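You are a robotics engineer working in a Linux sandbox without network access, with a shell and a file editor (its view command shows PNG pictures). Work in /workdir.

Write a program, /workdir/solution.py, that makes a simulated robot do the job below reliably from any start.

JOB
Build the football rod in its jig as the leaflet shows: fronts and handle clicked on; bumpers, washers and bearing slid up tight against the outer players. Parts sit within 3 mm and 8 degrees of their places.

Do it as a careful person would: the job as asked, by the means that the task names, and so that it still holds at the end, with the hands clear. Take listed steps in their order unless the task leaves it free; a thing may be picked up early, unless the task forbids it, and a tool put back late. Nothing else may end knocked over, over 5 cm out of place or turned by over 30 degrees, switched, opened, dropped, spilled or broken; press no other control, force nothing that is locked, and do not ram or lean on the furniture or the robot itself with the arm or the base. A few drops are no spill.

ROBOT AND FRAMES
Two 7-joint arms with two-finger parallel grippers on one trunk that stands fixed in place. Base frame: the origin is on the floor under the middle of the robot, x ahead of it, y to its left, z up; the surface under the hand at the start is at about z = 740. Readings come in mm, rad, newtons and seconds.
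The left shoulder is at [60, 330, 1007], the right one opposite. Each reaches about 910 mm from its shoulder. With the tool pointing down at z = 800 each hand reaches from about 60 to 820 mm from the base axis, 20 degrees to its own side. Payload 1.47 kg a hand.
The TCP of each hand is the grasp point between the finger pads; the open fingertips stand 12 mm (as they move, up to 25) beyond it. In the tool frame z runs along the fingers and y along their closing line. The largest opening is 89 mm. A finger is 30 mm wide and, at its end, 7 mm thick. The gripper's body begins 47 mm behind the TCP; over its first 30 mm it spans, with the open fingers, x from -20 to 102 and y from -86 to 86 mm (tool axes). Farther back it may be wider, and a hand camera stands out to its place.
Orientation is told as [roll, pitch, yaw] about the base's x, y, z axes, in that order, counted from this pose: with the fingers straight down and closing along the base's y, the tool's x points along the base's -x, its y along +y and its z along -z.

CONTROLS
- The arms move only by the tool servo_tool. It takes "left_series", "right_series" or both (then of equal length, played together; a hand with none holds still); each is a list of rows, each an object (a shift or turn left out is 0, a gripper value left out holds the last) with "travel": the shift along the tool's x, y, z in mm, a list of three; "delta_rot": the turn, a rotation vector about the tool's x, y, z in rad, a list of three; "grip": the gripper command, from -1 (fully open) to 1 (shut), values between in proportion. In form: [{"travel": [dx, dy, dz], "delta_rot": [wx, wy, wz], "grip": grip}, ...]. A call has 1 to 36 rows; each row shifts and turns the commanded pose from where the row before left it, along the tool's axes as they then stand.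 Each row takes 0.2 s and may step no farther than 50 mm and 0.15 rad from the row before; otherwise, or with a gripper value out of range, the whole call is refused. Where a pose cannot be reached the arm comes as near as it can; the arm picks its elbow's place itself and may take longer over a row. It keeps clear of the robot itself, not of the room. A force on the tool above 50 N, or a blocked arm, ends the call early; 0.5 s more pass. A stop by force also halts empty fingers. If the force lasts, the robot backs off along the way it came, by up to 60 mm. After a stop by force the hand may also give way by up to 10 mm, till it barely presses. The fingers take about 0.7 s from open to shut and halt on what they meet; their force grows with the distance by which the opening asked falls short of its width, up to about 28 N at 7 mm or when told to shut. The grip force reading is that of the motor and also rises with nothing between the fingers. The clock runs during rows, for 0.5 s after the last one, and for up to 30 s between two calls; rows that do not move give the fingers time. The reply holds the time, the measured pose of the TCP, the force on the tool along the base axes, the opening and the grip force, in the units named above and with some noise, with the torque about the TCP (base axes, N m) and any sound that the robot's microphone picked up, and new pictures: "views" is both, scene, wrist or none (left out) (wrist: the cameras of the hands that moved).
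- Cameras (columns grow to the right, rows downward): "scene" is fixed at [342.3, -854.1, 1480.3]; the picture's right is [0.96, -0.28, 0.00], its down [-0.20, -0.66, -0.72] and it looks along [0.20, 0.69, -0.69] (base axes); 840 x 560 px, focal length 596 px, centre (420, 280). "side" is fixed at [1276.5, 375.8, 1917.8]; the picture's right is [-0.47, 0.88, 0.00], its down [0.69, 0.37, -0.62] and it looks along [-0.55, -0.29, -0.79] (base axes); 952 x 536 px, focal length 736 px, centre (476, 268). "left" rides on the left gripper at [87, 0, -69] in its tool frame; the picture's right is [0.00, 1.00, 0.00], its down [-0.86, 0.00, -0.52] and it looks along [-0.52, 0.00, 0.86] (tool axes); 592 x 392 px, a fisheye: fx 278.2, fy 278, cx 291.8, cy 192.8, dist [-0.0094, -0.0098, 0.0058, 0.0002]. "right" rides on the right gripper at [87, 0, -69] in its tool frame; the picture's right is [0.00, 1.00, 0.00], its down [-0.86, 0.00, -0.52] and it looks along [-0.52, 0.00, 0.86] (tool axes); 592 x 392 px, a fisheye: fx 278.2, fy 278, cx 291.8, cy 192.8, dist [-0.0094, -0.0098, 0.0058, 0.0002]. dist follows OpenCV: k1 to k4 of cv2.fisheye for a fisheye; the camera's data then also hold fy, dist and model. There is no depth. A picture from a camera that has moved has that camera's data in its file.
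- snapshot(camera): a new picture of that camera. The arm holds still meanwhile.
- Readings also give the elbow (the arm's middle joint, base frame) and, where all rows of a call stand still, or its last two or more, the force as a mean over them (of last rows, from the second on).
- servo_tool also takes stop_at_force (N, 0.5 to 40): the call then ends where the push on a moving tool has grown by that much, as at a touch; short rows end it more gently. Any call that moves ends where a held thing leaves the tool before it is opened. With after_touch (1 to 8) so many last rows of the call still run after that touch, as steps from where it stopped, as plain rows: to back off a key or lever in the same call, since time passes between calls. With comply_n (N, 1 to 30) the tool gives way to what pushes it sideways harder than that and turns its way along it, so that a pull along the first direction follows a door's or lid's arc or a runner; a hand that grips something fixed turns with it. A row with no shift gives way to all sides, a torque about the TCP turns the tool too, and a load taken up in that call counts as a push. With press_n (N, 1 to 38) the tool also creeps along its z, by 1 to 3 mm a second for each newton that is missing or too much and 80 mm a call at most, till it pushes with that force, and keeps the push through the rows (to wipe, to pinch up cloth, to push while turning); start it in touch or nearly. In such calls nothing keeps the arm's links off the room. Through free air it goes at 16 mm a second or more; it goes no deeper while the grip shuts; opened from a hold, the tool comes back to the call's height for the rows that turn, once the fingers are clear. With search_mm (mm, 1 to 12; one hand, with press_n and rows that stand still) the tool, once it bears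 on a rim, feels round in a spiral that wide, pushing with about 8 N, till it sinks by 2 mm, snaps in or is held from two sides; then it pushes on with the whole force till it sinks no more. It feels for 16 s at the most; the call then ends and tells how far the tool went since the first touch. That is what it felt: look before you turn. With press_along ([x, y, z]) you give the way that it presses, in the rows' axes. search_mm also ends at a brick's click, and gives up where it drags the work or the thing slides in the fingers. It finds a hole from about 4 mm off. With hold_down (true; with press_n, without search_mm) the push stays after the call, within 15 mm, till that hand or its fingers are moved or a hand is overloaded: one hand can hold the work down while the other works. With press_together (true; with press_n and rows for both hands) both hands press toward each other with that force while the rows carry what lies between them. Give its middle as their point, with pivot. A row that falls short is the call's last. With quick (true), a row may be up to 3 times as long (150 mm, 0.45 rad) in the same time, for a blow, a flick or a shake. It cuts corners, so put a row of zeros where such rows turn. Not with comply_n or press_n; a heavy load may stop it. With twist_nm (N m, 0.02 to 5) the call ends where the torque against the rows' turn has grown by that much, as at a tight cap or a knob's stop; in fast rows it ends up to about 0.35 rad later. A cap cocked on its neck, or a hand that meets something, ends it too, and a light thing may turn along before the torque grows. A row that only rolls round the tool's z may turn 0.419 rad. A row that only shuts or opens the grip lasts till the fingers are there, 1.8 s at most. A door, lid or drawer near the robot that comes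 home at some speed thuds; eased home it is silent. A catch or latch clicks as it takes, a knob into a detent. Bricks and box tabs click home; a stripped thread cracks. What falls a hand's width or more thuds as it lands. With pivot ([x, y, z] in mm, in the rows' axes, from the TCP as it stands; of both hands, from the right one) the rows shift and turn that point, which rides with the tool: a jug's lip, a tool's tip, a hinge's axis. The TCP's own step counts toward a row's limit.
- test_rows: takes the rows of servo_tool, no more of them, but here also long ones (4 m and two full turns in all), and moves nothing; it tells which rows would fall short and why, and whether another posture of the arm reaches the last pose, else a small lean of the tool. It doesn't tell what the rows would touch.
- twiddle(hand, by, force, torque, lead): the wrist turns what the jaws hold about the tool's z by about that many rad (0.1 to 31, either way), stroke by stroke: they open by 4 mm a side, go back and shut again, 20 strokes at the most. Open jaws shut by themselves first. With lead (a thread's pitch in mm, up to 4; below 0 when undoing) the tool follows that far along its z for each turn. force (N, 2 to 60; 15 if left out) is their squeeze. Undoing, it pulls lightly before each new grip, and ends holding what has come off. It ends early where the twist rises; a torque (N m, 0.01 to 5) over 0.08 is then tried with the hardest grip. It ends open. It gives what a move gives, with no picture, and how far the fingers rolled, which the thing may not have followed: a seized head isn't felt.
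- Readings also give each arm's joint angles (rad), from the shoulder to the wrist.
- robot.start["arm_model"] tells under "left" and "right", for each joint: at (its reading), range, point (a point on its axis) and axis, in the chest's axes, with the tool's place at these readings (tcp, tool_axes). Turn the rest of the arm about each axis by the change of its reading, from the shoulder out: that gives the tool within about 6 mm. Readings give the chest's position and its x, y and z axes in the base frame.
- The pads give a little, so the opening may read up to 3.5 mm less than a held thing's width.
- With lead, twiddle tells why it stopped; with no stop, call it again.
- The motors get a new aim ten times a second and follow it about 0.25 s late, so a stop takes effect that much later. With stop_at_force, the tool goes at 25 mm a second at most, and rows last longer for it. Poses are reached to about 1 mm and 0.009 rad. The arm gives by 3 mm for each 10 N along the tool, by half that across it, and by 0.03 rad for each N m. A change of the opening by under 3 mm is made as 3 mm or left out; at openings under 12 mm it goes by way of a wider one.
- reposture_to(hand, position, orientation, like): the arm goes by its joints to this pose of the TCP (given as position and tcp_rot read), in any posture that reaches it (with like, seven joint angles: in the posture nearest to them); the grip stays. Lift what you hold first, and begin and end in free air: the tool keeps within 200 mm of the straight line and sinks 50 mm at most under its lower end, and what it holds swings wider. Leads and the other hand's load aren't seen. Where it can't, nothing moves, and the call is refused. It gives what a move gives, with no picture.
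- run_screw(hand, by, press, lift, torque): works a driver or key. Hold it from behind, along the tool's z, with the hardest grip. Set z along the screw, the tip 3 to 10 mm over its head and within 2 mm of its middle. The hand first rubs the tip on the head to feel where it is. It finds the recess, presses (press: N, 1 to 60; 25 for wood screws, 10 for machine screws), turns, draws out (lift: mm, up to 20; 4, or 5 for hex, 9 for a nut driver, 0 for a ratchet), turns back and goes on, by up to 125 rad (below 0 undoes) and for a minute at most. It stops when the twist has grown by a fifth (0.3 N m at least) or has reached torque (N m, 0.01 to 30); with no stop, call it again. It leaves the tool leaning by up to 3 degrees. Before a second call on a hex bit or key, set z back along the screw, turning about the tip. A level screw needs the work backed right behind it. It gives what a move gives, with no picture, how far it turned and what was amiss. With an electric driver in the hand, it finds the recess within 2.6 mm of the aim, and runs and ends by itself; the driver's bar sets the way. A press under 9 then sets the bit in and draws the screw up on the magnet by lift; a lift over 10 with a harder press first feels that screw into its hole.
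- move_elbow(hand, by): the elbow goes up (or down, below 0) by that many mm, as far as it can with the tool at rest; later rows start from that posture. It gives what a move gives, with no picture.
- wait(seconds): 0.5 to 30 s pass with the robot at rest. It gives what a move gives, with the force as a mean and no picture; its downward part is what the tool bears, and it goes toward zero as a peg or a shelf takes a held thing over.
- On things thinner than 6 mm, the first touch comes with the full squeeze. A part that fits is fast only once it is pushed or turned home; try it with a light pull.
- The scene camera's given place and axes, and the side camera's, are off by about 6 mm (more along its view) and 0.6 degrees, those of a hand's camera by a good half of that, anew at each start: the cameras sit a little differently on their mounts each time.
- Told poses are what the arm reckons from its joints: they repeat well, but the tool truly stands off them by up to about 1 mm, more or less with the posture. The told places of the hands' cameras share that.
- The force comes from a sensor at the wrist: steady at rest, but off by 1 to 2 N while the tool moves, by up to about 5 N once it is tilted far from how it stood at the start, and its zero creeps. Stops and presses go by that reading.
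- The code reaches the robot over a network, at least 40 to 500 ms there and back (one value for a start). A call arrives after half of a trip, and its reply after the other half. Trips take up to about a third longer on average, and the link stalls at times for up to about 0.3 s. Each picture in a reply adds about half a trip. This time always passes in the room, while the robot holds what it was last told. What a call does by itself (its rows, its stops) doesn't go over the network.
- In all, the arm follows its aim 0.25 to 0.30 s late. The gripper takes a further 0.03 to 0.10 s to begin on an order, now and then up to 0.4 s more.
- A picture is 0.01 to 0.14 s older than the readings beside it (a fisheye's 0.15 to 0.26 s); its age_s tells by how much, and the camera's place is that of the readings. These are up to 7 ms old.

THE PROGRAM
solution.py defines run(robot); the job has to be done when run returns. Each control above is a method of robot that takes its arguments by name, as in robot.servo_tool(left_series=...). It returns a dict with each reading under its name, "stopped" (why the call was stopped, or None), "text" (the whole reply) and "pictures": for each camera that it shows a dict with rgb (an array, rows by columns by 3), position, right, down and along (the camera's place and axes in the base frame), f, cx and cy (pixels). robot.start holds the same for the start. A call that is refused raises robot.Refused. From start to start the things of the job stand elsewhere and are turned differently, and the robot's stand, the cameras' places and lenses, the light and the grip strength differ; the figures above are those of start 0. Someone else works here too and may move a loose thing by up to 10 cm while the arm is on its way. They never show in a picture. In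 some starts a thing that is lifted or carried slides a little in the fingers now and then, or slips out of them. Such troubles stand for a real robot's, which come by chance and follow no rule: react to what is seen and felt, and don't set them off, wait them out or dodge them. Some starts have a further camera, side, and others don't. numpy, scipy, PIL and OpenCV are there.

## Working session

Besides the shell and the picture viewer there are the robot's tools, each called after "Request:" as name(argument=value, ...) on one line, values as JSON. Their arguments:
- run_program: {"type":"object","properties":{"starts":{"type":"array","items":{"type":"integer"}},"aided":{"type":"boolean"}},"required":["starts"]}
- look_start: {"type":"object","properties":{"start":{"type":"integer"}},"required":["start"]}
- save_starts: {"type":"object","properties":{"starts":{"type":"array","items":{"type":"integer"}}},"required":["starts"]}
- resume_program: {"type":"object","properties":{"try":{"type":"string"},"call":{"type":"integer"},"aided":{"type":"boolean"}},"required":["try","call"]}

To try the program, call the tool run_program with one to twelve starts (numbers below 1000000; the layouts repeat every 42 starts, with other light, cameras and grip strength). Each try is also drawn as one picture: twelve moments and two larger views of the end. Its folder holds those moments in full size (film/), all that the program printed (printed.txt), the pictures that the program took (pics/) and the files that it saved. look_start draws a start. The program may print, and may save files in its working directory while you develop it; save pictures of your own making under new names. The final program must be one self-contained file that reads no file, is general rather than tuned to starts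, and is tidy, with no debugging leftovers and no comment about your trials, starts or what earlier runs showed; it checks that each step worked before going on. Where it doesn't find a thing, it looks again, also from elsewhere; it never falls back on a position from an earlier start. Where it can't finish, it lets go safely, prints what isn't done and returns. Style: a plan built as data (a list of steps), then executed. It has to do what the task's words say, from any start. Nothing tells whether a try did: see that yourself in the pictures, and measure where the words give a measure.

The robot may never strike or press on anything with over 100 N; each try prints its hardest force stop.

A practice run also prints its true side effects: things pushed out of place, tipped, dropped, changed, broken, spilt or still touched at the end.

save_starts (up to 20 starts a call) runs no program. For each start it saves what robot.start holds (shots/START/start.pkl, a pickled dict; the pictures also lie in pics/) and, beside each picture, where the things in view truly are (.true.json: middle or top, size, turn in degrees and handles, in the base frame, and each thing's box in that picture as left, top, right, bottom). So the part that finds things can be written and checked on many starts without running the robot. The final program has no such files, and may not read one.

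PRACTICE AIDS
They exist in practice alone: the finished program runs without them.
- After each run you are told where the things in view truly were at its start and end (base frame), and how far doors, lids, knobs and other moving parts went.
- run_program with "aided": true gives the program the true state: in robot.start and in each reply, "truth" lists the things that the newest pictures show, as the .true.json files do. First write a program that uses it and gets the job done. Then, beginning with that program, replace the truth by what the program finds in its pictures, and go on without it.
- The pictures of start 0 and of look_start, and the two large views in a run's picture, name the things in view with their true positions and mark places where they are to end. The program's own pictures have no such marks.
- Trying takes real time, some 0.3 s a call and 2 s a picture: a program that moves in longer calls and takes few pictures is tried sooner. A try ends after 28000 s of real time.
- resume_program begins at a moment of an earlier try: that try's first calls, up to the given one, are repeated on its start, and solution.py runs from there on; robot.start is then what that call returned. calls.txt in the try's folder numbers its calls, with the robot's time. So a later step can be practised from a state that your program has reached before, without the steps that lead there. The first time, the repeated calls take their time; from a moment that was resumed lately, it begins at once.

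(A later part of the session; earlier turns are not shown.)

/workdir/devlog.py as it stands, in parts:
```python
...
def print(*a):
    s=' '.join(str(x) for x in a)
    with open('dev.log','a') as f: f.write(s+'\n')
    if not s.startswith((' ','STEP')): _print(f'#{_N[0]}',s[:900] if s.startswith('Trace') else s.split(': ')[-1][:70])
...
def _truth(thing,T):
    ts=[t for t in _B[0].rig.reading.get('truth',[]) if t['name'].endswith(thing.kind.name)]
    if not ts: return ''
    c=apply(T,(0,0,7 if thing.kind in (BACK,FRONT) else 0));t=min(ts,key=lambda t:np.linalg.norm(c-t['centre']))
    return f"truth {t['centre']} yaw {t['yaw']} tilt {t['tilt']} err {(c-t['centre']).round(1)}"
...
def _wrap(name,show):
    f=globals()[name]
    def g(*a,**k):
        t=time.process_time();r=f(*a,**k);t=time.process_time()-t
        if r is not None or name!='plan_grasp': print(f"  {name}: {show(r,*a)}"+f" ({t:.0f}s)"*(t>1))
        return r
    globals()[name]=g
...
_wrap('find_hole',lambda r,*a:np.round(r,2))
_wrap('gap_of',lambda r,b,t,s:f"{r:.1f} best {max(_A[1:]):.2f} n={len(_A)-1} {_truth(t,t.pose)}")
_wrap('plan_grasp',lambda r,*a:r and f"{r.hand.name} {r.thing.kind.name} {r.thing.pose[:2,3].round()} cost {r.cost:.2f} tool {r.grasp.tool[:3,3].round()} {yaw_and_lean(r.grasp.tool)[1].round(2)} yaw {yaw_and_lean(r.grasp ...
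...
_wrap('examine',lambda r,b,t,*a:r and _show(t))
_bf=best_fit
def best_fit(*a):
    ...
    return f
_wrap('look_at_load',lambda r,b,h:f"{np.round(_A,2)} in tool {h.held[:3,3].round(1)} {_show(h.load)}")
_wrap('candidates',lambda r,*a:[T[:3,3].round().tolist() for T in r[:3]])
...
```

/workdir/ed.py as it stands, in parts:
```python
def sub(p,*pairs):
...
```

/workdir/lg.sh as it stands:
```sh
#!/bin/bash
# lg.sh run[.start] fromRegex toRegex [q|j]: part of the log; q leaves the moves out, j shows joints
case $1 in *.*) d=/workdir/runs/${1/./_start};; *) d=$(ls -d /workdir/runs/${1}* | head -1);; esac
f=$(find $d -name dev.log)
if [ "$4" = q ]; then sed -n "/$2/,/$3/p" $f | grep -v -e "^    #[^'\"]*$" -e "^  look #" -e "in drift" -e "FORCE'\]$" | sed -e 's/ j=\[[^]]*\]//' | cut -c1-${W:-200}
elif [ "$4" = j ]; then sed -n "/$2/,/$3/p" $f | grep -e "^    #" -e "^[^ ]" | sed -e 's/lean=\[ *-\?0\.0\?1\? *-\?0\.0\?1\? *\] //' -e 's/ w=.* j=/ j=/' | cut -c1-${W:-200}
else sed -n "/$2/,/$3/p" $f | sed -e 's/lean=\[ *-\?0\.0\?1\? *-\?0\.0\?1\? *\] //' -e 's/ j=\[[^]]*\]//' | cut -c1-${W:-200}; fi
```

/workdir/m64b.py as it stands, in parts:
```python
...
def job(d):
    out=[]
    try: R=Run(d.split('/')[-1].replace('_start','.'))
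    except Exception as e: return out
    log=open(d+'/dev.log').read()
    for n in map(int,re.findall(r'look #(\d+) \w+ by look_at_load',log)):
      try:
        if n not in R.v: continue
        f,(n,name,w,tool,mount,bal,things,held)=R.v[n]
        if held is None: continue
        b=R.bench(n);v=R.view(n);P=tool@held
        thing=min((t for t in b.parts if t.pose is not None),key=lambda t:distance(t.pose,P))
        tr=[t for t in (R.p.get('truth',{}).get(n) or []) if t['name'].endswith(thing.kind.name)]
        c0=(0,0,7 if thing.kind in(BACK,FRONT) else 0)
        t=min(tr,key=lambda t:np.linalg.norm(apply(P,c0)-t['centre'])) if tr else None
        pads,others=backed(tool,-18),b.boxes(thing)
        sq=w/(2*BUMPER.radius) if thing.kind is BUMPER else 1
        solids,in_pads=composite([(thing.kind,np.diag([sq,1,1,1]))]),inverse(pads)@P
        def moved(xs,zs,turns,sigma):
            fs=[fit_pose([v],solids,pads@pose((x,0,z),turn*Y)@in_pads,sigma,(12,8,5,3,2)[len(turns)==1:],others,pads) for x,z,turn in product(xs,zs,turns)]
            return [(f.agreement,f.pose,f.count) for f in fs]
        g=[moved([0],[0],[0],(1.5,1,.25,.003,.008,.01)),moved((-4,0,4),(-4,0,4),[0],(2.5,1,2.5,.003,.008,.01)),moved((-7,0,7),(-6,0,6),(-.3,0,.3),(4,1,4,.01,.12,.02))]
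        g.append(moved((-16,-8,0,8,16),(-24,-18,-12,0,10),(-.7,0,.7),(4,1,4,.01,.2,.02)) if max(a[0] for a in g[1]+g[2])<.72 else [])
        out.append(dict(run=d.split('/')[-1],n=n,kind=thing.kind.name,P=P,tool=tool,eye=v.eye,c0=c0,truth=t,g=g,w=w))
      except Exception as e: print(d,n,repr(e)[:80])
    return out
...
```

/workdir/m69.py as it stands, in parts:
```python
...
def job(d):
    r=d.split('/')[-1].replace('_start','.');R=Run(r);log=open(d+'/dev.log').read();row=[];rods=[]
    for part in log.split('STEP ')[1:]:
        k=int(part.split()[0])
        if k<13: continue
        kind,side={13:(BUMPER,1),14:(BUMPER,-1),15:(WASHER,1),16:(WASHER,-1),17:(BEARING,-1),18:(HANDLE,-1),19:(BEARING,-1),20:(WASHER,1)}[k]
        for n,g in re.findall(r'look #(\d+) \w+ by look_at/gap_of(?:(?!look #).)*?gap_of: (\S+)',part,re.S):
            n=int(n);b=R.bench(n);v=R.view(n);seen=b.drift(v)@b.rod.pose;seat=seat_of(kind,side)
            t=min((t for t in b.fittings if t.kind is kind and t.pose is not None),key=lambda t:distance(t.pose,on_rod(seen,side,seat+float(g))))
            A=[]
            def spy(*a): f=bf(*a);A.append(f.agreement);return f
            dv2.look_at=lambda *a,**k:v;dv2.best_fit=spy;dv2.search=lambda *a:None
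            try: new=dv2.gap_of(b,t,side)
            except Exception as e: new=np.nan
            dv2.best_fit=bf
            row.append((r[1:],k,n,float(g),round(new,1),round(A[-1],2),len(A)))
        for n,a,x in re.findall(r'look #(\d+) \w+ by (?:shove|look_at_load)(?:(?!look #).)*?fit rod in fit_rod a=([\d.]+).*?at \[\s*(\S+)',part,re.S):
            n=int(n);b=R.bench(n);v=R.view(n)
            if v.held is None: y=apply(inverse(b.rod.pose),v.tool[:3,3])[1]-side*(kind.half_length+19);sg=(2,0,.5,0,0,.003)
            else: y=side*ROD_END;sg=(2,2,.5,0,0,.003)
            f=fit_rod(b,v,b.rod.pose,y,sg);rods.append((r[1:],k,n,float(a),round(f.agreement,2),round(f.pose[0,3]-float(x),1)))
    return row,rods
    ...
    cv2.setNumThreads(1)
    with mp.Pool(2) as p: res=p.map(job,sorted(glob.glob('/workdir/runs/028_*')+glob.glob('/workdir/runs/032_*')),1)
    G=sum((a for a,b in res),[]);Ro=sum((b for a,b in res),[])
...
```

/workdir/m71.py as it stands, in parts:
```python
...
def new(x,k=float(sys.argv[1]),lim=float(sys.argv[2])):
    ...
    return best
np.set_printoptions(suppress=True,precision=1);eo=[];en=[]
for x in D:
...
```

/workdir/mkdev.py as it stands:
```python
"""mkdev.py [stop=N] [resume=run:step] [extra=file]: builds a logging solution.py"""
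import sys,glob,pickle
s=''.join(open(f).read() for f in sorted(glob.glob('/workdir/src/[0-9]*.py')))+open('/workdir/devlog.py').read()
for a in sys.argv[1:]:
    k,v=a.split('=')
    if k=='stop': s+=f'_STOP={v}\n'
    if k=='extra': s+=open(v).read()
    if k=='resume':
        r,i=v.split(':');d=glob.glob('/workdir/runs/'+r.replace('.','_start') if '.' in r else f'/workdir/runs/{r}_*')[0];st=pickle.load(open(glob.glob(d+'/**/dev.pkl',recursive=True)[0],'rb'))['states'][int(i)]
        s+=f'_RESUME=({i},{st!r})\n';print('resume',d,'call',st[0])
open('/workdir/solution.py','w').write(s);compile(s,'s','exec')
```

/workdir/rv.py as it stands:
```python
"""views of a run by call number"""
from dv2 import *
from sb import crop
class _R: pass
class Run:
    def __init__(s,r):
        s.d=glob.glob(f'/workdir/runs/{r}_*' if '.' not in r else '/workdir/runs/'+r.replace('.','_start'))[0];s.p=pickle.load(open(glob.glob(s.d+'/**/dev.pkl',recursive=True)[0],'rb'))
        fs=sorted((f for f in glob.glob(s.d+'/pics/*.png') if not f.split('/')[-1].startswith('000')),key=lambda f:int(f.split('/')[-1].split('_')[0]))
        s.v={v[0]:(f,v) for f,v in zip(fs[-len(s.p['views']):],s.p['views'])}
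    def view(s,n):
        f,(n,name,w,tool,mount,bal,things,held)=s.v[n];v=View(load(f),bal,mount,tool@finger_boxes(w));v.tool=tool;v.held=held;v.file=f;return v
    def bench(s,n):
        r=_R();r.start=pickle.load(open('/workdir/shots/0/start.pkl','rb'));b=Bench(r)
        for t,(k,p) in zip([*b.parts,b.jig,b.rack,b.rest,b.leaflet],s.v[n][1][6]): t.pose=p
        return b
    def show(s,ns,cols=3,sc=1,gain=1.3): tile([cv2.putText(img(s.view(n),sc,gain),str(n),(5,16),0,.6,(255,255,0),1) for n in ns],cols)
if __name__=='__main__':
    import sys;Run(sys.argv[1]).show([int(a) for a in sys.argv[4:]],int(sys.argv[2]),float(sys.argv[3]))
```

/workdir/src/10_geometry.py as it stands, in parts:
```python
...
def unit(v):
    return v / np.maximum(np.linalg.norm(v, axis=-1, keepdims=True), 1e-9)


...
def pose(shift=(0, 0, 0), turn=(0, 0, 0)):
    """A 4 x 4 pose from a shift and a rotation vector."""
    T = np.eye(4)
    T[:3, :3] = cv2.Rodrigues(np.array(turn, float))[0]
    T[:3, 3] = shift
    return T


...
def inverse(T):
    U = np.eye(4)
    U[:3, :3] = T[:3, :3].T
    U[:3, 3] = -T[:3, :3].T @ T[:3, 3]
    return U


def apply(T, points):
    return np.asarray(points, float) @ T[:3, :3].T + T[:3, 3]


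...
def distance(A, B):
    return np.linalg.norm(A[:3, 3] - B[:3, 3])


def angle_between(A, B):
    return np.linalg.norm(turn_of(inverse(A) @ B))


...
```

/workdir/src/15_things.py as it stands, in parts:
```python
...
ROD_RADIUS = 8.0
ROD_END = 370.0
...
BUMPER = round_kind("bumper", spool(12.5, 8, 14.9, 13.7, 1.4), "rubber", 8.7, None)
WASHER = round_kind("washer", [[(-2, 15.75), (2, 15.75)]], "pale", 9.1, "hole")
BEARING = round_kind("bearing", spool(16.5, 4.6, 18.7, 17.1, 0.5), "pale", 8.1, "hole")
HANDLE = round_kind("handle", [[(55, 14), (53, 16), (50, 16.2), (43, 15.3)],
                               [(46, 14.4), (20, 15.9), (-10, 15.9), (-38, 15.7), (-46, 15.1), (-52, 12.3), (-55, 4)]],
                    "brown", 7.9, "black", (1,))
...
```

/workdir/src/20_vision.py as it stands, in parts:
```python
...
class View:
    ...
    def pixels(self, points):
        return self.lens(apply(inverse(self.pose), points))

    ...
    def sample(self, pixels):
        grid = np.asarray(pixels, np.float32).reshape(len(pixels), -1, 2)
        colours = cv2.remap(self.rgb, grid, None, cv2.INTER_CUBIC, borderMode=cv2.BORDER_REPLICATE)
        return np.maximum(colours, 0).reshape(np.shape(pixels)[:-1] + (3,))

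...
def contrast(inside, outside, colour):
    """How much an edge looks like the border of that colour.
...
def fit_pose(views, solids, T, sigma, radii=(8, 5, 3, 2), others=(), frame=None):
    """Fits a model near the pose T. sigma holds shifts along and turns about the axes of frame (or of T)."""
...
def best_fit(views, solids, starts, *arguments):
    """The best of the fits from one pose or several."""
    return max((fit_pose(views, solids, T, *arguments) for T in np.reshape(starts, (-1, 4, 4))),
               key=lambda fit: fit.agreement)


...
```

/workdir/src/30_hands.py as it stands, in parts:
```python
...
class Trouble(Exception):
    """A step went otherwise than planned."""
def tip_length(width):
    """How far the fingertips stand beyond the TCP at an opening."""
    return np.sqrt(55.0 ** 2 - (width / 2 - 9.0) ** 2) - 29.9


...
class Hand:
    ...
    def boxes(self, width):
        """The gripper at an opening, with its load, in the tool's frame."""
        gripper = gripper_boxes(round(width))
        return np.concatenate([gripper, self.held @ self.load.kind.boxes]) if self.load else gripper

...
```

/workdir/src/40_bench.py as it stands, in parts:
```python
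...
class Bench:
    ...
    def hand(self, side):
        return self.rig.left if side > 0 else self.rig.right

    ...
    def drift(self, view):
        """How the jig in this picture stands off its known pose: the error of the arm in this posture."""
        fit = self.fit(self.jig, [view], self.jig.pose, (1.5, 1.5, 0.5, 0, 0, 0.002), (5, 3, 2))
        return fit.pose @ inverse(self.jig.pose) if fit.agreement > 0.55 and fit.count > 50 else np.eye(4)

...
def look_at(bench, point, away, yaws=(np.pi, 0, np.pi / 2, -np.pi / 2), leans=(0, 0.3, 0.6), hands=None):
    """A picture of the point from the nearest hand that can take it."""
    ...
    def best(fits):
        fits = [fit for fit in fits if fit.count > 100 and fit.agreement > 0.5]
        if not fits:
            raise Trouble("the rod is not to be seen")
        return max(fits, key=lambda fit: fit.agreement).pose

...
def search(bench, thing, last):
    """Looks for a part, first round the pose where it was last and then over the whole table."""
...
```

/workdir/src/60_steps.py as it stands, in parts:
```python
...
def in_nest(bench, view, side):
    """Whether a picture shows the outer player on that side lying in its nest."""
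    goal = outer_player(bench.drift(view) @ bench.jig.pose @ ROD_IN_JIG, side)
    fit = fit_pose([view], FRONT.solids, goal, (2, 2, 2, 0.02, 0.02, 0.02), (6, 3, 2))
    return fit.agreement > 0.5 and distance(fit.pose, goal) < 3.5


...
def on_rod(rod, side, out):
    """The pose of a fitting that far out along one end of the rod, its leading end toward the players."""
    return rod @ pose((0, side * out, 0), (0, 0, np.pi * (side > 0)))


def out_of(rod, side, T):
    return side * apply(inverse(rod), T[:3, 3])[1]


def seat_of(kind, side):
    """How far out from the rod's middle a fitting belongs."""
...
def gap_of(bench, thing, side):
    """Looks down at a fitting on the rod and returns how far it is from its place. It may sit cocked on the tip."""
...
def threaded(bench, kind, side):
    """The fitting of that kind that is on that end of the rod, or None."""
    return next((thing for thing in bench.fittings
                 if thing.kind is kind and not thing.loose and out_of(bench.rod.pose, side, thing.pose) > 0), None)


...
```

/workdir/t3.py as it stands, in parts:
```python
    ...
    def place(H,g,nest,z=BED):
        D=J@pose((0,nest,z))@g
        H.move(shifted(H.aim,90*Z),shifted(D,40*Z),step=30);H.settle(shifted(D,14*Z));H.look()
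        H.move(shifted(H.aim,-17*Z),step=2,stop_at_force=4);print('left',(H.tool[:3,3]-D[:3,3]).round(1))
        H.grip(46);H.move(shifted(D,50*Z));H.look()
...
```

```bash
cd /workdir; python - <<'EOF'
s=open('m71.py').read()
a=s.index('def new');b=s.index('np.set_print')
s=s[:a]+'''def new(x,k=float(sys.argv[1]),lim=float(sys.argv[2]),tie=float(sys.argv[3])):
    ray=unit(x['P'][:3,3]-x['eye']);best=x['g'][0][0];a0=best[0]
    def deeper(f): d=f[1][:3,3]-x['P'][:3,3];return max(abs(d@ray)-np.linalg.norm(np.cross(d,ray)),0)
    def merit(f):
        beyond=(inverse(x['tool'])@f[1])[2,3]-tip_length(x['w'])
        return (f[0]-tie*deeper(f))*(x['kind'] in('back','front') or beyond<lim)
    slid,turned=max(x['g'][1],key=merit),max(x['g'][2]+x['g'][3],key=merit)
    for f,m in ((slid,.08),(turned,.05 if angle_between(turned[1],best[1])>.07 else .25)):
        if merit(f) and f[0]>max(best[0]+m+k*a0*deeper(f),.55): best=f
    return best
'''+s[b:]
open('m72.py','w').write(s)
EOF
python m72.py 0.11 1.5 0.0 | cut -c1-150; echo; python m72.py 0.11 1.5 0.01 | cut -c1-150
```

```text
front 19.12 205 0.71 prior [13.3 27.7] old 0.79 [13.4 29.2] 0.01 new 0.71 [14.  27.8] 0.00 
washer 28.45 321 0.53 prior [-2.7 15.4] old 0.80 [ 1.2 10.8] 0.00 new 0.53 [-3.1 15.4] 0.00 
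washer 28.56 291 0.46 prior [ 3.2 21.2] old 0.60 [-1.4 23.2] 0.16 new 0.46 [ 3.3 21.2] 0.00 
washer 32.102 464 0.53 prior [-18.4  27.2] old 0.63 [-23.   31.6] 0.00 new 0.53 [-17.3  27.3] 0.00 
back 32.93 112 0.63 prior [-7.9 26.2] old 0.63 [-8.2 26.1] 0.00 new 0.79 [-7.  25.2] 0.00 
washer 33.129 299 0.45 prior [ 2.6 20.6] old 0.63 [-7.2 28.7] 0.11 new 0.45 [ 3.1 20.6] 0.00 
washer 33.129 307 0.11 prior [-7.2 28.7] old 0.86 [-3.7 27.1] 0.52 new 0.11 [-7.2 28.7] 0.00 
washer 33.129 323 0.63 prior [-3.  27.1] old 0.72 [-3.3 26.8] 0.00 new 0.88 [-1.3 23.2] 0.24 
washer 33.129 387 0.38 prior [ 2.7 20.7] old 0.62 [-7.1 29.3] 0.13 new 0.57 [-0.4 22.3] 0.19 
washer 33.129 395 0.21 prior [-7.1 29.3] old 0.76 [-11.6  32.7] 0.68 new 0.67 [ 3.8 20.5] 0.47 
washer 33.129 414 0.51 prior [-13.4  32.6] old 0.91 [-16.   37.9] 0.05 new 0.51 [-12.4  32.6] 0.00 
bumper 33.133 258 0.80 prior [ 6.1 17.5] old 0.96 [ 5.4 18.9] 0.00 new 0.97 [ 6.1 17.5] 0.19 
655 84 1.2013536346241576 1.2013536346241576
[(-3.7, 'washer'), (-3.6, 'washer'), (-3.6, 'washer'), (-3.4, 'washer'), (-3.2, 'washer'), (-2.0, 'washer')]

front 19.12 205 0.71 prior [13.3 27.7] old 0.79 [13.4 29.2] 0.01 new 0.71 [14.  27.8] 0.00 
handle 21.8 1636 0.45 prior [-0.7 15.3] old 0.83 [-3.7 20.5] 0.01 new 0.81 [-1.3 19.8] 0.01 err 3.0 > 1.3
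washer 28.45 321 0.53 prior [-2.7 15.4] old 0.80 [ 1.2 10.8] 0.00 new 0.53 [-3.1 15.4] 0.00 
back 28.49 48 0.70 prior [-8.4 26.7] old 0.70 [-9.4 26.6] 0.01 new 0.81 [-8.  25.5] 0.00 
washer 28.56 291 0.46 prior [ 3.2 21.2] old 0.60 [-1.4 23.2] 0.16 new 0.46 [ 3.3 21.2] 0.00 
bumper 32.102 347 0.85 prior [ 6. 18.] old 0.85 [ 5.  18.1] 0.00 new 0.93 [ 4.7 18.1] 0.19 
washer 32.102 464 0.53 prior [-18.4  27.2] old 0.63 [-23.   31.6] 0.00 new 0.53 [-17.3  27.3] 0.00 
back 32.93 112 0.63 prior [-7.9 26.2] old 0.63 [-8.2 26.1] 0.00 new 0.79 [-7.  25.2] 0.00 
washer 32.99 381 0.63 prior [ 2.5 20.1] old 0.63 [ 2.9 20.1] 0.00 new 0.79 [ 1.8 21.5] 0.00 
washer 33.129 299 0.45 prior [ 2.6 20.6] old 0.63 [-7.2 28.7] 0.11 new 0.55 [ 0.1 20.9] 0.19 
washer 33.129 307 0.11 prior [-7.2 28.7] old 0.86 [-3.7 27.1] 0.52 new 0.11 [-7.2 28.7] 0.00 
washer 33.129 323 0.63 prior [-3.  27.1] old 0.72 [-3.3 26.8] 0.00 new 0.88 [-1.3 23.2] 0.24 
washer 33.129 387 0.38 prior [ 2.7 20.7] old 0.62 [-7.1 29.3] 0.13 new 0.57 [-0.4 22.3] 0.19 
washer 33.129 395 0.21 prior [-7.1 29.3] old 0.76 [-11.6  32.7] 0.68 new 0.67 [ 3.8 20.5] 0.47 
washer 33.129 414 0.51 prior [-13.4  32.6] old 0.91 [-16.   37.9] 0.05 new 0.51 [-12.4  32.6] 0.00 
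handle 33.137 432 0.68 prior [-0.2 15.6] old 0.68 [ 0.5 15.8] 0.01 new 0.83 [-0.  17.2] 0.01 
655 84 1.2013536346241576 1.1811855494797512
[(-3.7, 'washer'), (-3.6, 'washer'), (-3.6, 'washer'), (-3.4, 'washer'), (-3.2, 'washer'), (-2.0, 'washer')]
```

```bash
cd /workdir; cat > m73.py <<'EOF'
"""where the bare rod ends, in all gap_of looks at washers"""
from rv import *
import re
def profile(view,rod,side,outs):
    across,out=np.meshgrid(np.arange(-6,6.1,.5),outs)
    skin=view.sample(view.pixels(apply(rod,np.dstack([across,side*out,np.sqrt(ROD_RADIUS**2-across**2)]))))
    return np.tanh(contrast(skin[6:],skin[:-6],'metal')/.35).mean(1)
rows=[];ims=[]
for d in sorted(glob.glob('/workdir/runs/028_*')+glob.glob('/workdir/runs/03[23]_*')):
    r=d.split('/')[-1].replace('_start','.');R=Run(r);log=open(d+'/dev.log').read()
    for part in log.split('STEP ')[1:]:
        k=int(part.split()[0])
        if k not in(15,16,20): continue
        side=-1 if k==16 else 1
        for n,g in re.findall(r'look #(\d+) \w+ by look_at/gap_of(?:(?!look #).)*?gap_of: (\S+)',part,re.S):
            n=int(n);b=R.bench(n);v=R.view(n);seen=b.drift(v)@b.rod.pose;face=seat_of(WASHER,side)+2+float(g)
            offs=np.arange(-8,12.01,.25);p=profile(v,seen,side,face+offs);o=offs[3:-3]
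            at=np.abs(o)<=1.0;rows.append((r[1:],k,n,float(g),round(p[at].max(),2),round(p[(o>2.6)&(o<9)].max(),2),float(o[p>.45].max()) if p.max()>.45 else np.nan))
pickle.dump(rows,open('tmp/m73.pkl','wb'))
A=np.array([r[4:] for r in rows],float);print(len(A),np.percentile(A,[0,2,10,50,90,98,100],axis=0).round(2).T)
for r in rows:
    if r[4]<.6 or r[5]>.3: print(*r)
EOF
python m73.py
```

```text
123 [[ 0.18  0.69  0.78  0.83  0.87  0.91  1.  ]
 [ 0.05  0.08  0.1   0.14  0.18  0.25  0.82]
 [-3.    0.75  1.    1.25  1.5   1.75  5.  ]]
32.90 20 493 -0.0 0.88 0.82 5.0
32.93 16 547 197.3 1.0 0.32 1.75
33.129 15 435 -0.4 0.18 0.05 -3.0
```

```bash
cd /workdir; sed -e "s/if k not in(15,16,20): continue/if k not in(13,14,17,19): continue/; s/side=-1 if k==16 else 1/side=1 if k==13 else -1;K=BUMPER if k<15 else BEARING/; s/seat_of(WASHER,side)+2/seat_of(K,side)+K.half_length/; s/at=np.abs(o)<=1.0/at=np.abs(o-.5)<=1.5/; s/(o>2.6)/(o>3.6)/" m73.py > m73b.py; python m73b.py; grep -h "gap_of: " runs/0{28,32,33}_*/dev.log | awk '{print $2}' | sort -g | head -5 | tr '\n' ' '
```

```text
151 [[0.42 0.45 0.53 0.75 0.92 0.95 0.96]
 [0.05 0.07 0.09 0.14 0.19 0.23 0.23]
 [ nan  nan  nan  nan  nan  nan  nan]]
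28.47 19 469 0.2 0.59 0.18 2.0
28.49 17 471 -0.6 0.53 0.13 2.25
28.49 19 511 0.1 0.54 0.12 2.0
28.52 17 476 0.1 0.59 0.2 2.0
28.52 19 514 0.1 0.57 0.16 2.0
28.55 17 454 -0.1 0.48 0.2 0.75
28.58 17 433 -0.2 0.56 0.14 1.5
28.58 19 468 -0.1 0.57 0.14 1.75
28.59 17 410 -0.4 0.56 0.18 1.5
28.59 19 445 0.1 0.57 0.2 1.75
28.61 17 464 -0.2 0.57 0.13 1.25
32.101 17 380 -0.2 0.55 0.2 2.0
32.101 19 410 -0.4 0.54 0.22 2.0
32.102 17 673 -0.4 0.51 0.18 2.0
32.102 19 706 -0.3 0.54 0.14 2.25
32.84 17 453 0.0 0.43 0.14 -3.25
32.84 19 534 -0.3 0.44 0.14 nan
32.85 17 414 -0.9 0.55 0.18 1.75
32.86 17 450 0.0 0.58 0.2 2.25
32.86 19 483 -0.5 0.52 0.22 1.75
32.87 17 470 -0.2 0.48 0.14 1.5
32.87 19 513 0.0 0.49 0.16 1.5
32.90 17 451 -0.5 0.56 0.2 1.5
32.90 19 487 -0.5 0.42 0.19 -3.5
32.92 17 441 0.4 0.45 0.18 1.5
32.92 19 474 0.5 0.47 0.14 0.5
32.93 17 611 -0.0 0.57 0.18 1.75
32.93 19 647 0.2 0.56 0.16 1.75
32.94 19 482 -0.4 0.57 0.15 2.0
33.131 17 373 -0.1 0.57 0.17 2.0
33.131 19 411 -0.3 0.45 0.12 1.75
33.133 17 415 -0.1 0.59 0.17 1.75
33.133 19 448 1.5 0.54 0.15 1.75
33.133 19 466 -0.3 0.57 0.16 1.75
33.137 17 423 -0.3 0.59 0.21 1.75
33.137 19 461 -0.4 0.54 0.19 1.75
33.139 17 435 -0.5 0.57 0.15 1.75
33.139 19 471 -0.6 0.51 0.16 2.0
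33.143 17 398 -0.2 0.58 0.16 1.75
33.143 19 429 -0.3 0.53 0.18 1.75
33.145 17 424 -0.4 0.58 0.14 1.75
33.145 19 461 -0.3 0.54 0.15 1.75
33.85 17 390 -0.2 0.54 0.17 2.0
33.85 19 426 -0.5 0.56 0.18 2.0
33.90 17 434 -0.3 0.54 0.18 1.75
33.90 19 467 -0.3 0.53 0.15 2.0
33.92 17 395 0.3 0.53 0.23 1.75
33.92 19 426 -0.1 0.57 0.15 1.75
-0.9 -0.8 -0.6 -0.6 -0.6 
```

```bash
cd /workdir; W=150 ./lg.sh 028.45 "look #321" "gap_of:" | grep -v "n=1 \|fit " | head -24; cat >> m72.py <<'EOF'
print([(x['kind'],x['run'][1:].replace('_start','.'),x['n'],round(float(x['g'][0][0][0]),2),round(float(new(x)[0]),2)) for x in D if new(x) is not x['g'][0][0] and new(x)[0]<.68])
EOF
python m72.py 0.11 1.5 0.0 | tail -1
```

```text
  look #321 right by look_at_load/g w=30.3
  look_at_load: [0.53 0.8  0.84] in tool [ 1.2  0.3 10.8] washer at [ 546.5 -415.7  800.8] x[ 1.    0.01 -0.  ] y[-0.01  1.    0.  ]  (1s)
    #325 695s r n=7 saf p=[547.7 -388.4 804.4] yaw=-1.56 w=30.3 g=27.6 F=[0.3 -0.7 0.4] 
    #326 696s r n=2  p=[547.6 -385.6 804.3] yaw=-1.56 w=30.3 g=27.9 F=[-0.1 -0.5 0.2] 
    #327 698s r n=4 saf p=[547.8 -379.3 804.5] yaw=-1.57 w=30.3 g=27.9 F=[-0.8 -0.4 -1.3] 
    #328 701s r n=8 saf p=[548.0 -362.7 804.7] yaw=-1.57 w=30.3 g=28.2 F=[-0.4 -0.6 0.1] 
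    #329 703s r n=8 saf p=[547.7 -321.1 804.4] yaw=-1.56 w=30.3 g=28.0 F=[-0.7 0.2 0.0] 
    #330 706s r n=8 saf p=[547.3 -276.4 804.4] yaw=-1.56 w=30.3 g=27.9 F=[-0.4 -0.3 -0.2] 
    #331 709s r n=8 saf p=[547.6 -231.8 804.7] yaw=-1.56 w=30.3 g=27.6 F=[-1.1 -1.6 -1.4] 
    #332 711s r n=8 saf p=[547.2 -186.4 804.5] yaw=-1.56 w=30.3 g=27.4 F=[-0.4 -0.4 0.4] 
    #333 714s r n=8 saf p=[547.5 -156.1 804.3] yaw=-1.57 w=30.3 g=28.4 F=[-0.4 -1.5 0.4] ['stopped in row 8 (right hand): FORCE']
    #334 716s r n=3 saf p=[547.4 -155.9 804.4] yaw=-1.57 w=30.3 g=27.7 F=[-0.4 -6.8 0.1] 
    #335 717s r n=2  p=[547.5 -156.0 804.2] yaw=-1.57 w=30.3 g=27.8 F=[-0.5 -4.1 0.7] 
    #336 719s r n=2  p=[547.2 -156.2 804.5] yaw=-1.57 w=30.3 g=28.0 F=[-0.5 -1.2 -1.7] 
    #337 722s r n=13 saf p=[547.7 -156.1 804.4] yaw=-1.57 w=30.3 g=28.0 F=[-1.1 -4.1 -1.8] 
    #340 726s r n=2  p=[547.4 -156.0 804.4] yaw=-1.56 w=30.3 g=27.8 F=[-0.7 -3.2 -0.6] 
    #342 730s r n=13 saf p=[547.4 -156.0 804.1] yaw=-1.57 w=30.3 g=27.6 F=[-0.5 -4.7 0.4] 
    #345 734s r n=2  p=[547.3 -156.0 804.3] yaw=-1.57 w=30.3 g=27.8 F=[-0.7 -3.1 -0.8] 
    #347 739s r n=13 saf p=[547.8 -156.0 804.4] yaw=-1.57 w=30.3 g=27.9 F=[-0.9 -4.3 -0.7] 
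    #349 741s r n=2  p=[547.5 -156.1 804.4] yaw=-1.57 w=30.3 g=27.7 F=[-0.2 -2.8 0.0] 
    #351 747s r n=13 saf p=[547.5 -147.0 804.6] yaw=-1.57 w=30.3 g=28.3 F=[0.0 -3.1 0.5] 
    #352 748s r n=2  p=[547.5 -146.8 804.6] yaw=-1.57 w=30.3 g=27.9 F=[-1.6 -6.9 1.6] 
    #355 752s r n=3  p=[547.3 -146.7 804.7] yaw=-1.57 w=30.3 g=28.2 F=[0.4 -3.1 -0.1] 
    #359 757s r n=3  p=[546.5 -147.8 849.4] yaw=-1.56 w=39.4 g=0.0 F=[-0.7 -0.3 0.1] 
[('back', '21.12', 89, 0.33, 0.57), ('bearing', '21.12', 479, 0.53, 0.63), ('bearing', '28.57', 924, 0.46, 0.65), ('bearing', '32.96', 529, 0.52, 0.64), ('washer', '33.129', 387, 0.38, 0.57), ('washer', '33.129', 395, 0.21, 0.67)]
```

```bash
cd /workdir; sed -i 's/if merit(f) and f\[0\]>max(best\[0\]+m+k\*a0\*deeper(f),.55)/if merit(f) and f[0]-(.075 if a0>.55 else k)*deeper(f)>max(best[0]+m,.55)/' m72.py; python m72.py 0.025 1.5 0.0 | cut -c1-250
```

```text
front 19.12 205 0.71 prior [13.3 27.7] old 0.79 [13.4 29.2] 0.01 new 0.71 [14.  27.8] 0.00 
washer 28.56 291 0.46 prior [ 3.2 21.2] old 0.60 [-1.4 23.2] 0.16 new 0.46 [ 3.3 21.2] 0.00 
washer 32.102 464 0.53 prior [-18.4  27.2] old 0.63 [-23.   31.6] 0.00 new 0.53 [-17.3  27.3] 0.00 
washer 33.129 299 0.45 prior [ 2.6 20.6] old 0.63 [-7.2 28.7] 0.11 new 0.45 [ 3.1 20.6] 0.00 
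washer 33.129 307 0.11 prior [-7.2 28.7] old 0.86 [-3.7 27.1] 0.52 new 0.11 [-7.2 28.7] 0.00 
washer 33.129 387 0.38 prior [ 2.7 20.7] old 0.62 [-7.1 29.3] 0.13 new 0.38 [ 4.  20.8] 0.00 
washer 33.129 395 0.21 prior [-7.1 29.3] old 0.76 [-11.6  32.7] 0.68 new 0.21 [-7.9 29.2] 0.00 
washer 33.129 414 0.51 prior [-13.4  32.6] old 0.91 [-16.   37.9] 0.05 new 0.51 [-12.4  32.6] 0.00 
655 84 1.2013536346241576 1.2013536346241576
[(-3.7, 'washer'), (-3.6, 'washer'), (-3.6, 'washer'), (-3.4, 'washer'), (-3.2, 'washer'), (-2.0, 'washer')]
[('back', '21.12', 89, 0.33, 0.57), ('bearing', '21.12', 479, 0.53, 0.63), ('bearing', '28.57', 924, 0.46, 0.65), ('bearing', '32.96', 529, 0.52, 0.64)]
```

```bash
cd /workdir; cat > tmp/e.py <<'EOF'
import sys; sys.path.insert(0,'/workdir')
from ed import sub
sub('50','''        starts = [pads @ pose((x, 0, z), turn * Y) @ in_pads for x, z, turn in product(xs, zs, turns)]
        return best_fit([view], solids, starts, sigma, (12, 8, 5, 3, 2)[len(turns) == 1:], others, pads)
''','''        radii = (12, 8, 5, 3, 2)[len(turns) == 1:]
        return max((fit_pose([view], solids, pads @ pose((x, 0, z), turn * Y) @ in_pads, sigma, radii, others, pads)
                    for x, z, turn in product(xs, zs, turns)), key=credit)
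''','''    def moved(xs, zs, turns, sigma):''','''    def credit(fit):
        """The fingers cannot hold a washer whose middle is beyond their tips."""
        beyond = (inverse(tool) @ fit.pose)[2, 3] - tip_length(hand.width)
        return fit.agreement - (thing.kind is WASHER and beyond > 1.5)

    def moved(xs, zs, turns, sigma):''',
'''        turned = max(turned, far, key=lambda fit: fit.agreement)
    sight, doubt = unit(thing.pose[:3, 3] - view.eye), 0.075 * (best.agreement > 0.55)''',
'''        turned = max(turned, far, key=credit)
    sight, doubt = unit(thing.pose[:3, 3] - view.eye), 0.075 if best.agreement > 0.55 else 0.025''',
'''        if fit.agreement > max(best.agreement + margin + doubt * max(deeper, 0), 0.55):''',
'''        if credit(fit) - doubt * max(deeper, 0) > max(best.agreement + margin, 0.55):''')
sub('60',('''        for starts, sigma, radii, least in ((near, square, (3, 2, 2), 0.6)''','''    thing.loose = True
    search(bench, thing, thing.pose)
    raise Trouble(f"the {kind.name} is not on the rod")'''),'''        for starts, sigma, radii, least in ((near, square, (3, 2, 2), 0.6), (anywhere, square, (6, 3, 2), 0.6),
                                            (cocked, tilted, (8, 6, 3, 2), 0.72), (near, square, (6, 3, 2), 0.48)):
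            fits = [fit_pose([view], kind.solids, T, sigma, radii, bench.boxes(*bench.fittings)) for T in starts]
            for fit in sorted(fits, key=lambda fit: -fit.agreement):
                found = out_of(seen, side, fit.pose) + (starts is cocked) * kind.radius * abs(fit.pose[2, 1])
                doubtful = kind is WASHER and (found < seat + 10 or least < 0.6)  # any edge makes half of a washer
                if fit.agreement > least and found > seat - 1.6 and (
                        not doubtful or bare_from(view, seen, side * (found + kind.half_length))):
                    thing.pose = on_rod(rod.pose, side, found)
                    return found - seat
''')
EOF
cat ed.py; python tmp/e.py; cat >> src/20_vision.py <<'EOF'


def bare_from(view, rod, y):
    """Whether something on the rod ends at y, and the rod is bare from there outward."""
    across, out = np.meshgrid(np.arange(-6, 6.1, 0.5), np.arange(-1.75, 9.8, 0.25))
    surface = np.dstack([across, y + np.sign(y) * out, np.sqrt(ROD_RADIUS ** 2 - across ** 2)])
    skin = view.sample(view.pixels(apply(rod, surface)))
    change = np.tanh(contrast(skin[6:], skin[:-6], "metal") / 0.35).mean(1)
    return change[:9].max() > 0.45 > change[15:].max()
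EOF
grep -n "def gap_of" -A36 src/60_steps.py
```

```text
def sub(p,*pairs):
    import glob
    p=glob.glob(f'/workdir/src/{p}_*')[0] if p.isdigit() else p
    s=open(p).read()
    for a,b in zip(pairs[::2],pairs[1::2]):
        if isinstance(a,tuple):
            assert s.count(a[0])==1,(p,a,s.count(a[0]))
            i=s.index(a[0]);j=s.index(a[1],i+1) if a[1] else len(s);s=s[:i]+b+s[j:]
        else:
            assert s.count(a)==1,(p,a,s.count(a));s=s.replace(a,b)
    open(p,'w').write(s)
458:def gap_of(bench, thing, side):
459-    """Looks down at a fitting on the rod and returns how far it is from its place. It may sit cocked on the tip."""
460-    rod, kind = bench.rod, thing.kind
461-    out, seat = out_of(rod.pose, side, thing.pose), seat_of(kind, side)
462-    for yaws in ((np.pi, 0), (0, np.pi)):
463-        view = look_at(bench, thing.pose[:3, 3], 150, yaws, hands=[bench.hand(side)])
464-        if out < seat + 20 and kind is not HANDLE and not in_nest(bench, view, side):
465-            raise Trouble("the players do not lie in their nests")
466-        seen = bench.drift(view) @ rod.pose
467-        near, anywhere = ([on_rod(seen, side, at) for at in outs]
468-                          for outs in (out + 1.5 * np.arange(-1, 4), np.arange(seat, ROD_END + kind.half_length, 4)))
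469-        cocked = [on_rod(seen, side, ROD_END - deep) @ pose(turn=tilt * X) @ pose(-kind.half_length * Y)
470-                  for tilt, deep in product((-0.4, 0, 0.4), (3, 9))]
471-        square, tilted = (1, 2, 0.5, 0.02, 0, 0.02), (1, 2, 2.5, 0.1, 0, 0.1)
472-        for starts, sigma, radii, least in ((near, square, (3, 2, 2), 0.6), (anywhere, square, (6, 3, 2), 0.6),
473-                                            (cocked, tilted, (8, 6, 3, 2), 0.72), (near, square, (6, 3, 2), 0.48)):
474-            fits = [fit_pose([view], kind.solids, T, sigma, radii, bench.boxes(*bench.fittings)) for T in starts]
475-            for fit in sorted(fits, key=lambda fit: -fit.agreement):
476-                found = out_of(seen, side, fit.pose) + (starts is cocked) * kind.radius * abs(fit.pose[2, 1])
477-                doubtful = kind is WASHER and (found < seat + 10 or least < 0.6)  # any edge makes half of a washer
478-                if fit.agreement > least and found > seat - 1.6 and (
479-                        not doubtful or bare_from(view, seen, side * (found + kind.half_length))):
480-                    thing.pose = on_rod(rod.pose, side, found)
481-                    return found - seat
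482-    thing.loose = True
483-    search(bench, thing, thing.pose)
484-    raise Trouble(f"the {kind.name} is not on the rod")
485-
486-
487-def threaded(bench, kind, side):
488-    """The fitting of that kind that is on that end of the rod, or None."""
489-    return next((thing for thing in bench.fittings
490-                 if thing.kind is kind and not thing.loose and out_of(bench.rod.pose, side, thing.pose) > 0), None)
491-
492-
493-def fit_ring(bench, kind, side):
494-    thing = threaded(bench, kind, side) or thread(bench, kind, side)
```

```bash
cd /workdir; cat > tmp/e.py <<'EOF'
import sys; sys.path.insert(0,'/workdir')
from ed import sub
sub('60',('def gap_of(','def threaded('),'''def sight_fitting(bench, view, kind, side, out):
    """How far out a picture shows a fitting that was left at out, or None. It may sit cocked on the rod's tip."""
    rod, seat = bench.drift(view) @ bench.rod.pose, seat_of(kind, side)
    near, anywhere = ([on_rod(rod, side, at) for at in outs]
                      for outs in (out + 1.5 * np.arange(-1, 4), np.arange(seat, ROD_END + kind.half_length, 4)))
    cocked = [on_rod(rod, side, ROD_END - deep) @ pose(turn=tilt * X) @ pose(-kind.half_length * Y)
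              for tilt, deep in product((-0.4, 0, 0.4), (3, 9))]
    square, tilted = (1, 2, 0.5, 0.02, 0, 0.02), (1, 2, 2.5, 0.1, 0, 0.1)
    for starts, sigma, radii, least in ((near, square, (3, 2, 2), 0.6), (anywhere, square, (6, 3, 2), 0.6),
                                        (cocked, tilted, (8, 6, 3, 2), 0.72), (near, square, (6, 3, 2), 0.48)):
        fits = [fit_pose([view], kind.solids, T, sigma, radii, bench.boxes(*bench.fittings)) for T in starts]
        for fit in sorted(fits, key=lambda fit: -fit.agreement):
            found = out_of(rod, side, fit.pose) + (starts is cocked) * kind.radius * abs(fit.pose[2, 1])
            if fit.agreement > least and found > seat - 1.6:
                doubtful = kind is WASHER and (found < seat + 10 or fit.agreement < 0.6)  # any edge is half a washer
                if not doubtful or bare_from(view, rod, side * (found + kind.half_length)):
                    return found
    return None


def gap_of(bench, thing, side):
    """Looks down at a fitting on the rod and returns how far it is from its place."""
    rod, kind = bench.rod, thing.kind
    out, seat = out_of(rod.pose, side, thing.pose), seat_of(kind, side)
    for yaws in ((np.pi, 0), (0, np.pi)):
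        view = look_at(bench, thing.pose[:3, 3], 150, yaws, hands=[bench.hand(side)])
        if out < seat + 20 and kind is not HANDLE and not in_nest(bench, view, side):
            raise Trouble("the players do not lie in their nests")
        found = sight_fitting(bench, view, kind, side, out)
        if found is not None:
            thing.pose = on_rod(rod.pose, side, found)
            return found - seat
    thing.loose = True
    search(bench, thing, thing.pose)
    raise Trouble(f"the {kind.name} is not on the rod")


''')
sub('/workdir/devlog.py','''f"{r:.1f} best {max(_A[1:]):.2f} n={len(_A)-1} {_truth(t,t.pose)}"''','''f"{r:.1f} {_truth(t,t.pose)}"''',
('_bf=best_fit',"_wrap('look_at_load'"),'',
'''f"{np.round(_A,2)} in tool''','''f"in tool''')
EOF
python tmp/e.py; awk 'length>120' src/*.py
cat > m69.py <<'EOF'
"""gap_of, new against logged"""
from rv import *
import dv2,re,sys,multiprocessing as mp
def job(d):
    r=d.split('/')[-1].replace('_start','.');R=Run(r);log=open(d+'/dev.log').read();row=[]
    for part in log.split('STEP ')[1:]:
        k=int(part.split()[0])
        if k<13: continue
        kind,side={13:(BUMPER,1),14:(BUMPER,-1),15:(WASHER,1),16:(WASHER,-1),17:(BEARING,-1),18:(HANDLE,-1),19:(BEARING,-1),20:(WASHER,1)}[k]
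        for n,g in re.findall(r'look #(\d+) \w+ by look_at/gap_of(?:(?!look #).)*?(?:gap_of: |(?=max\(\)))(\S+)',part,re.S)[:3]:
            n=int(n);b=R.bench(n);v=R.view(n);seat=seat_of(kind,side);g=200. if g[0]=='m' else float(g)
            t=min((t for t in b.fittings if t.kind is kind and t.pose is not None),key=lambda t:distance(t.pose,on_rod(b.rod.pose,side,seat+g)))
            f=sight_fitting(b,v,kind,side,out_of(b.rod.pose,side,t.pose))
            row.append((r[1:],k,n,g,np.nan if f is None else round(f-seat,1)))
    return row
if __name__=='__main__':
    cv2.setNumThreads(1)
    with mp.Pool(2) as p: G=sum(p.map(job,sorted(sum((glob.glob(f'/workdir/runs/{r}_*') for r in sys.argv[1:]),[])),1),[])
    print(len(G))
    for g in G:
        if not abs(g[3]-g[4])<.5: print('gap',*g)
EOF
python m69.py 028 032 033; python mkdev.py resume=033.129:15
```

```text
279
gap 32.90 20 493 -0.0 3.6
gap 33.126 16 429 200.0 197.2
gap 33.126 16 445 200.0 197.1
gap 33.126 16 461 200.0 197.1
gap 33.129 15 435 -0.4 nan
gap 33.129 16 481 200.0 195.7
gap 33.129 16 497 200.0 195.4
gap 33.129 16 513 200.0 195.8
resume /workdir/runs/033_start129 call 288
```

Request:
resume_program(try="033_start129", call=288)

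```text
start 129: the program ran to its end; ended at 883 s after 192 calls; force stops 0; side effects: none; picture: runs/034_start129/film.png
truly, at the start (base frame, mm): player back middle [431.0, -164.0, 747.0], turned 20.0 degrees; player back middle [695.0, -304.0, 747.0], turned -70.0 degrees; player back middle [326.0, -215.0, 747.0], turned -15.0 degrees; football rod middle [732.0, 43.0, 772.0], turned 179.0 degrees; rod washer middle [638.0, 186.0, 764.0], turned -175.0 degrees; rod bumper middle [642.0, 136.0, 763.0], turned -175.0 degrees; rod bumper middle [648.0, 71.0, 763.0], turned -175.0 degrees; rod washer middle [653.0, 21.0, 764.0], turned -175.0 degrees; rod bearing middle [658.0, -33.0, 767.0], turned -175.0 degrees; player front middle [369.0, 282.0, 747.0], turned -31.0 degrees; player front middle [628.0, 572.0, 747.0], turned -129.0 degrees; player front middle [623.0, 410.0, 747.0], turned 22.0 degrees; rod handle middle [667.0, -148.0, 764.0], turned -175.0 degrees; fittings rack middle [654.0, -4.0, 749.0], turned -85.0 degrees; rod rest middle [732.0, 43.0, 756.0], turned -91.0 degrees
truly, at the end (base frame, mm): player back middle [532.0, 85.0, 789.0], turned -90.0 degrees; player back middle [532.0, -100.0, 789.0], turned -90.0 degrees; player back middle [532.0, 270.0, 789.0], turned -90.0 degrees; football rod middle [546.0, -25.0, 796.0], turned 180.0 degrees; rod washer middle [546.0, 314.0, 795.0], turned 1.0 degrees; rod bumper middle [546.0, 299.0, 795.0], turned 180.0 degrees; rod bumper middle [546.0, -130.0, 795.0], turned -176.0 degrees; rod washer middle [546.0, -144.0, 795.0], turned -177.0 degrees; rod bearing middle [545.0, -163.0, 796.0], turned -178.0 degrees; player front middle [532.0, -100.0, 803.0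], turned -90.0 degrees; player front middle [532.0, 270.0, 803.0], turned -90.0 degrees; player front middle [532.0, 85.0, 803.0], turned -90.0 degrees; rod handle middle [546.0, -390.0, 795.0], turned 180.0 degrees
#480 The football rod is built.
```

```bash
cd /workdir; python mkdev.py; W=150 ./lg.sh 034.129 "STEP 15" "STEP 17" q | grep -v "^  fit" | head -20
```

```text
STEP 15 slide the left washer on after call 288 t=548 cpu=1
  plan_grasp: left washer [638. 187.] cost 0.41 tool [ 0. -3. 21.] [ 0. -0.  0.] yaw -1.6 open 46.0
  plan_grasp: left washer [653.  23.] cost 0.45 tool [ 0. -3. 21.] [ 0. -0.  0.] yaw -1.6 open 46.0
  look_at_load: in tool [ 1.4  0.  22. ] washer at [545.4 370.4 794.1] x[-1.  0.  0.] y[-0. -1. -0.]  (4s)
  gap_of: -0.0 
STEP 16 slide the right washer on after call 320 t=602 cpu=5
  plan_grasp: right washer [653.  23.] cost 0.46 tool [ 0. -3. 21.] [ 0. -0.  0.] yaw -1.6 open 46.0
  look_at_load: in tool [ 3.6  1.3 21.1] washer at [ 550.3 -419.9  795.3] x[ 1.    0.01 -0.  ] y[-0.01  1.   -0.  ]  (1s)
  gap_of: -0.2 
STEP 17 slide the bearing on after call 354 t=670 cpu=7
```

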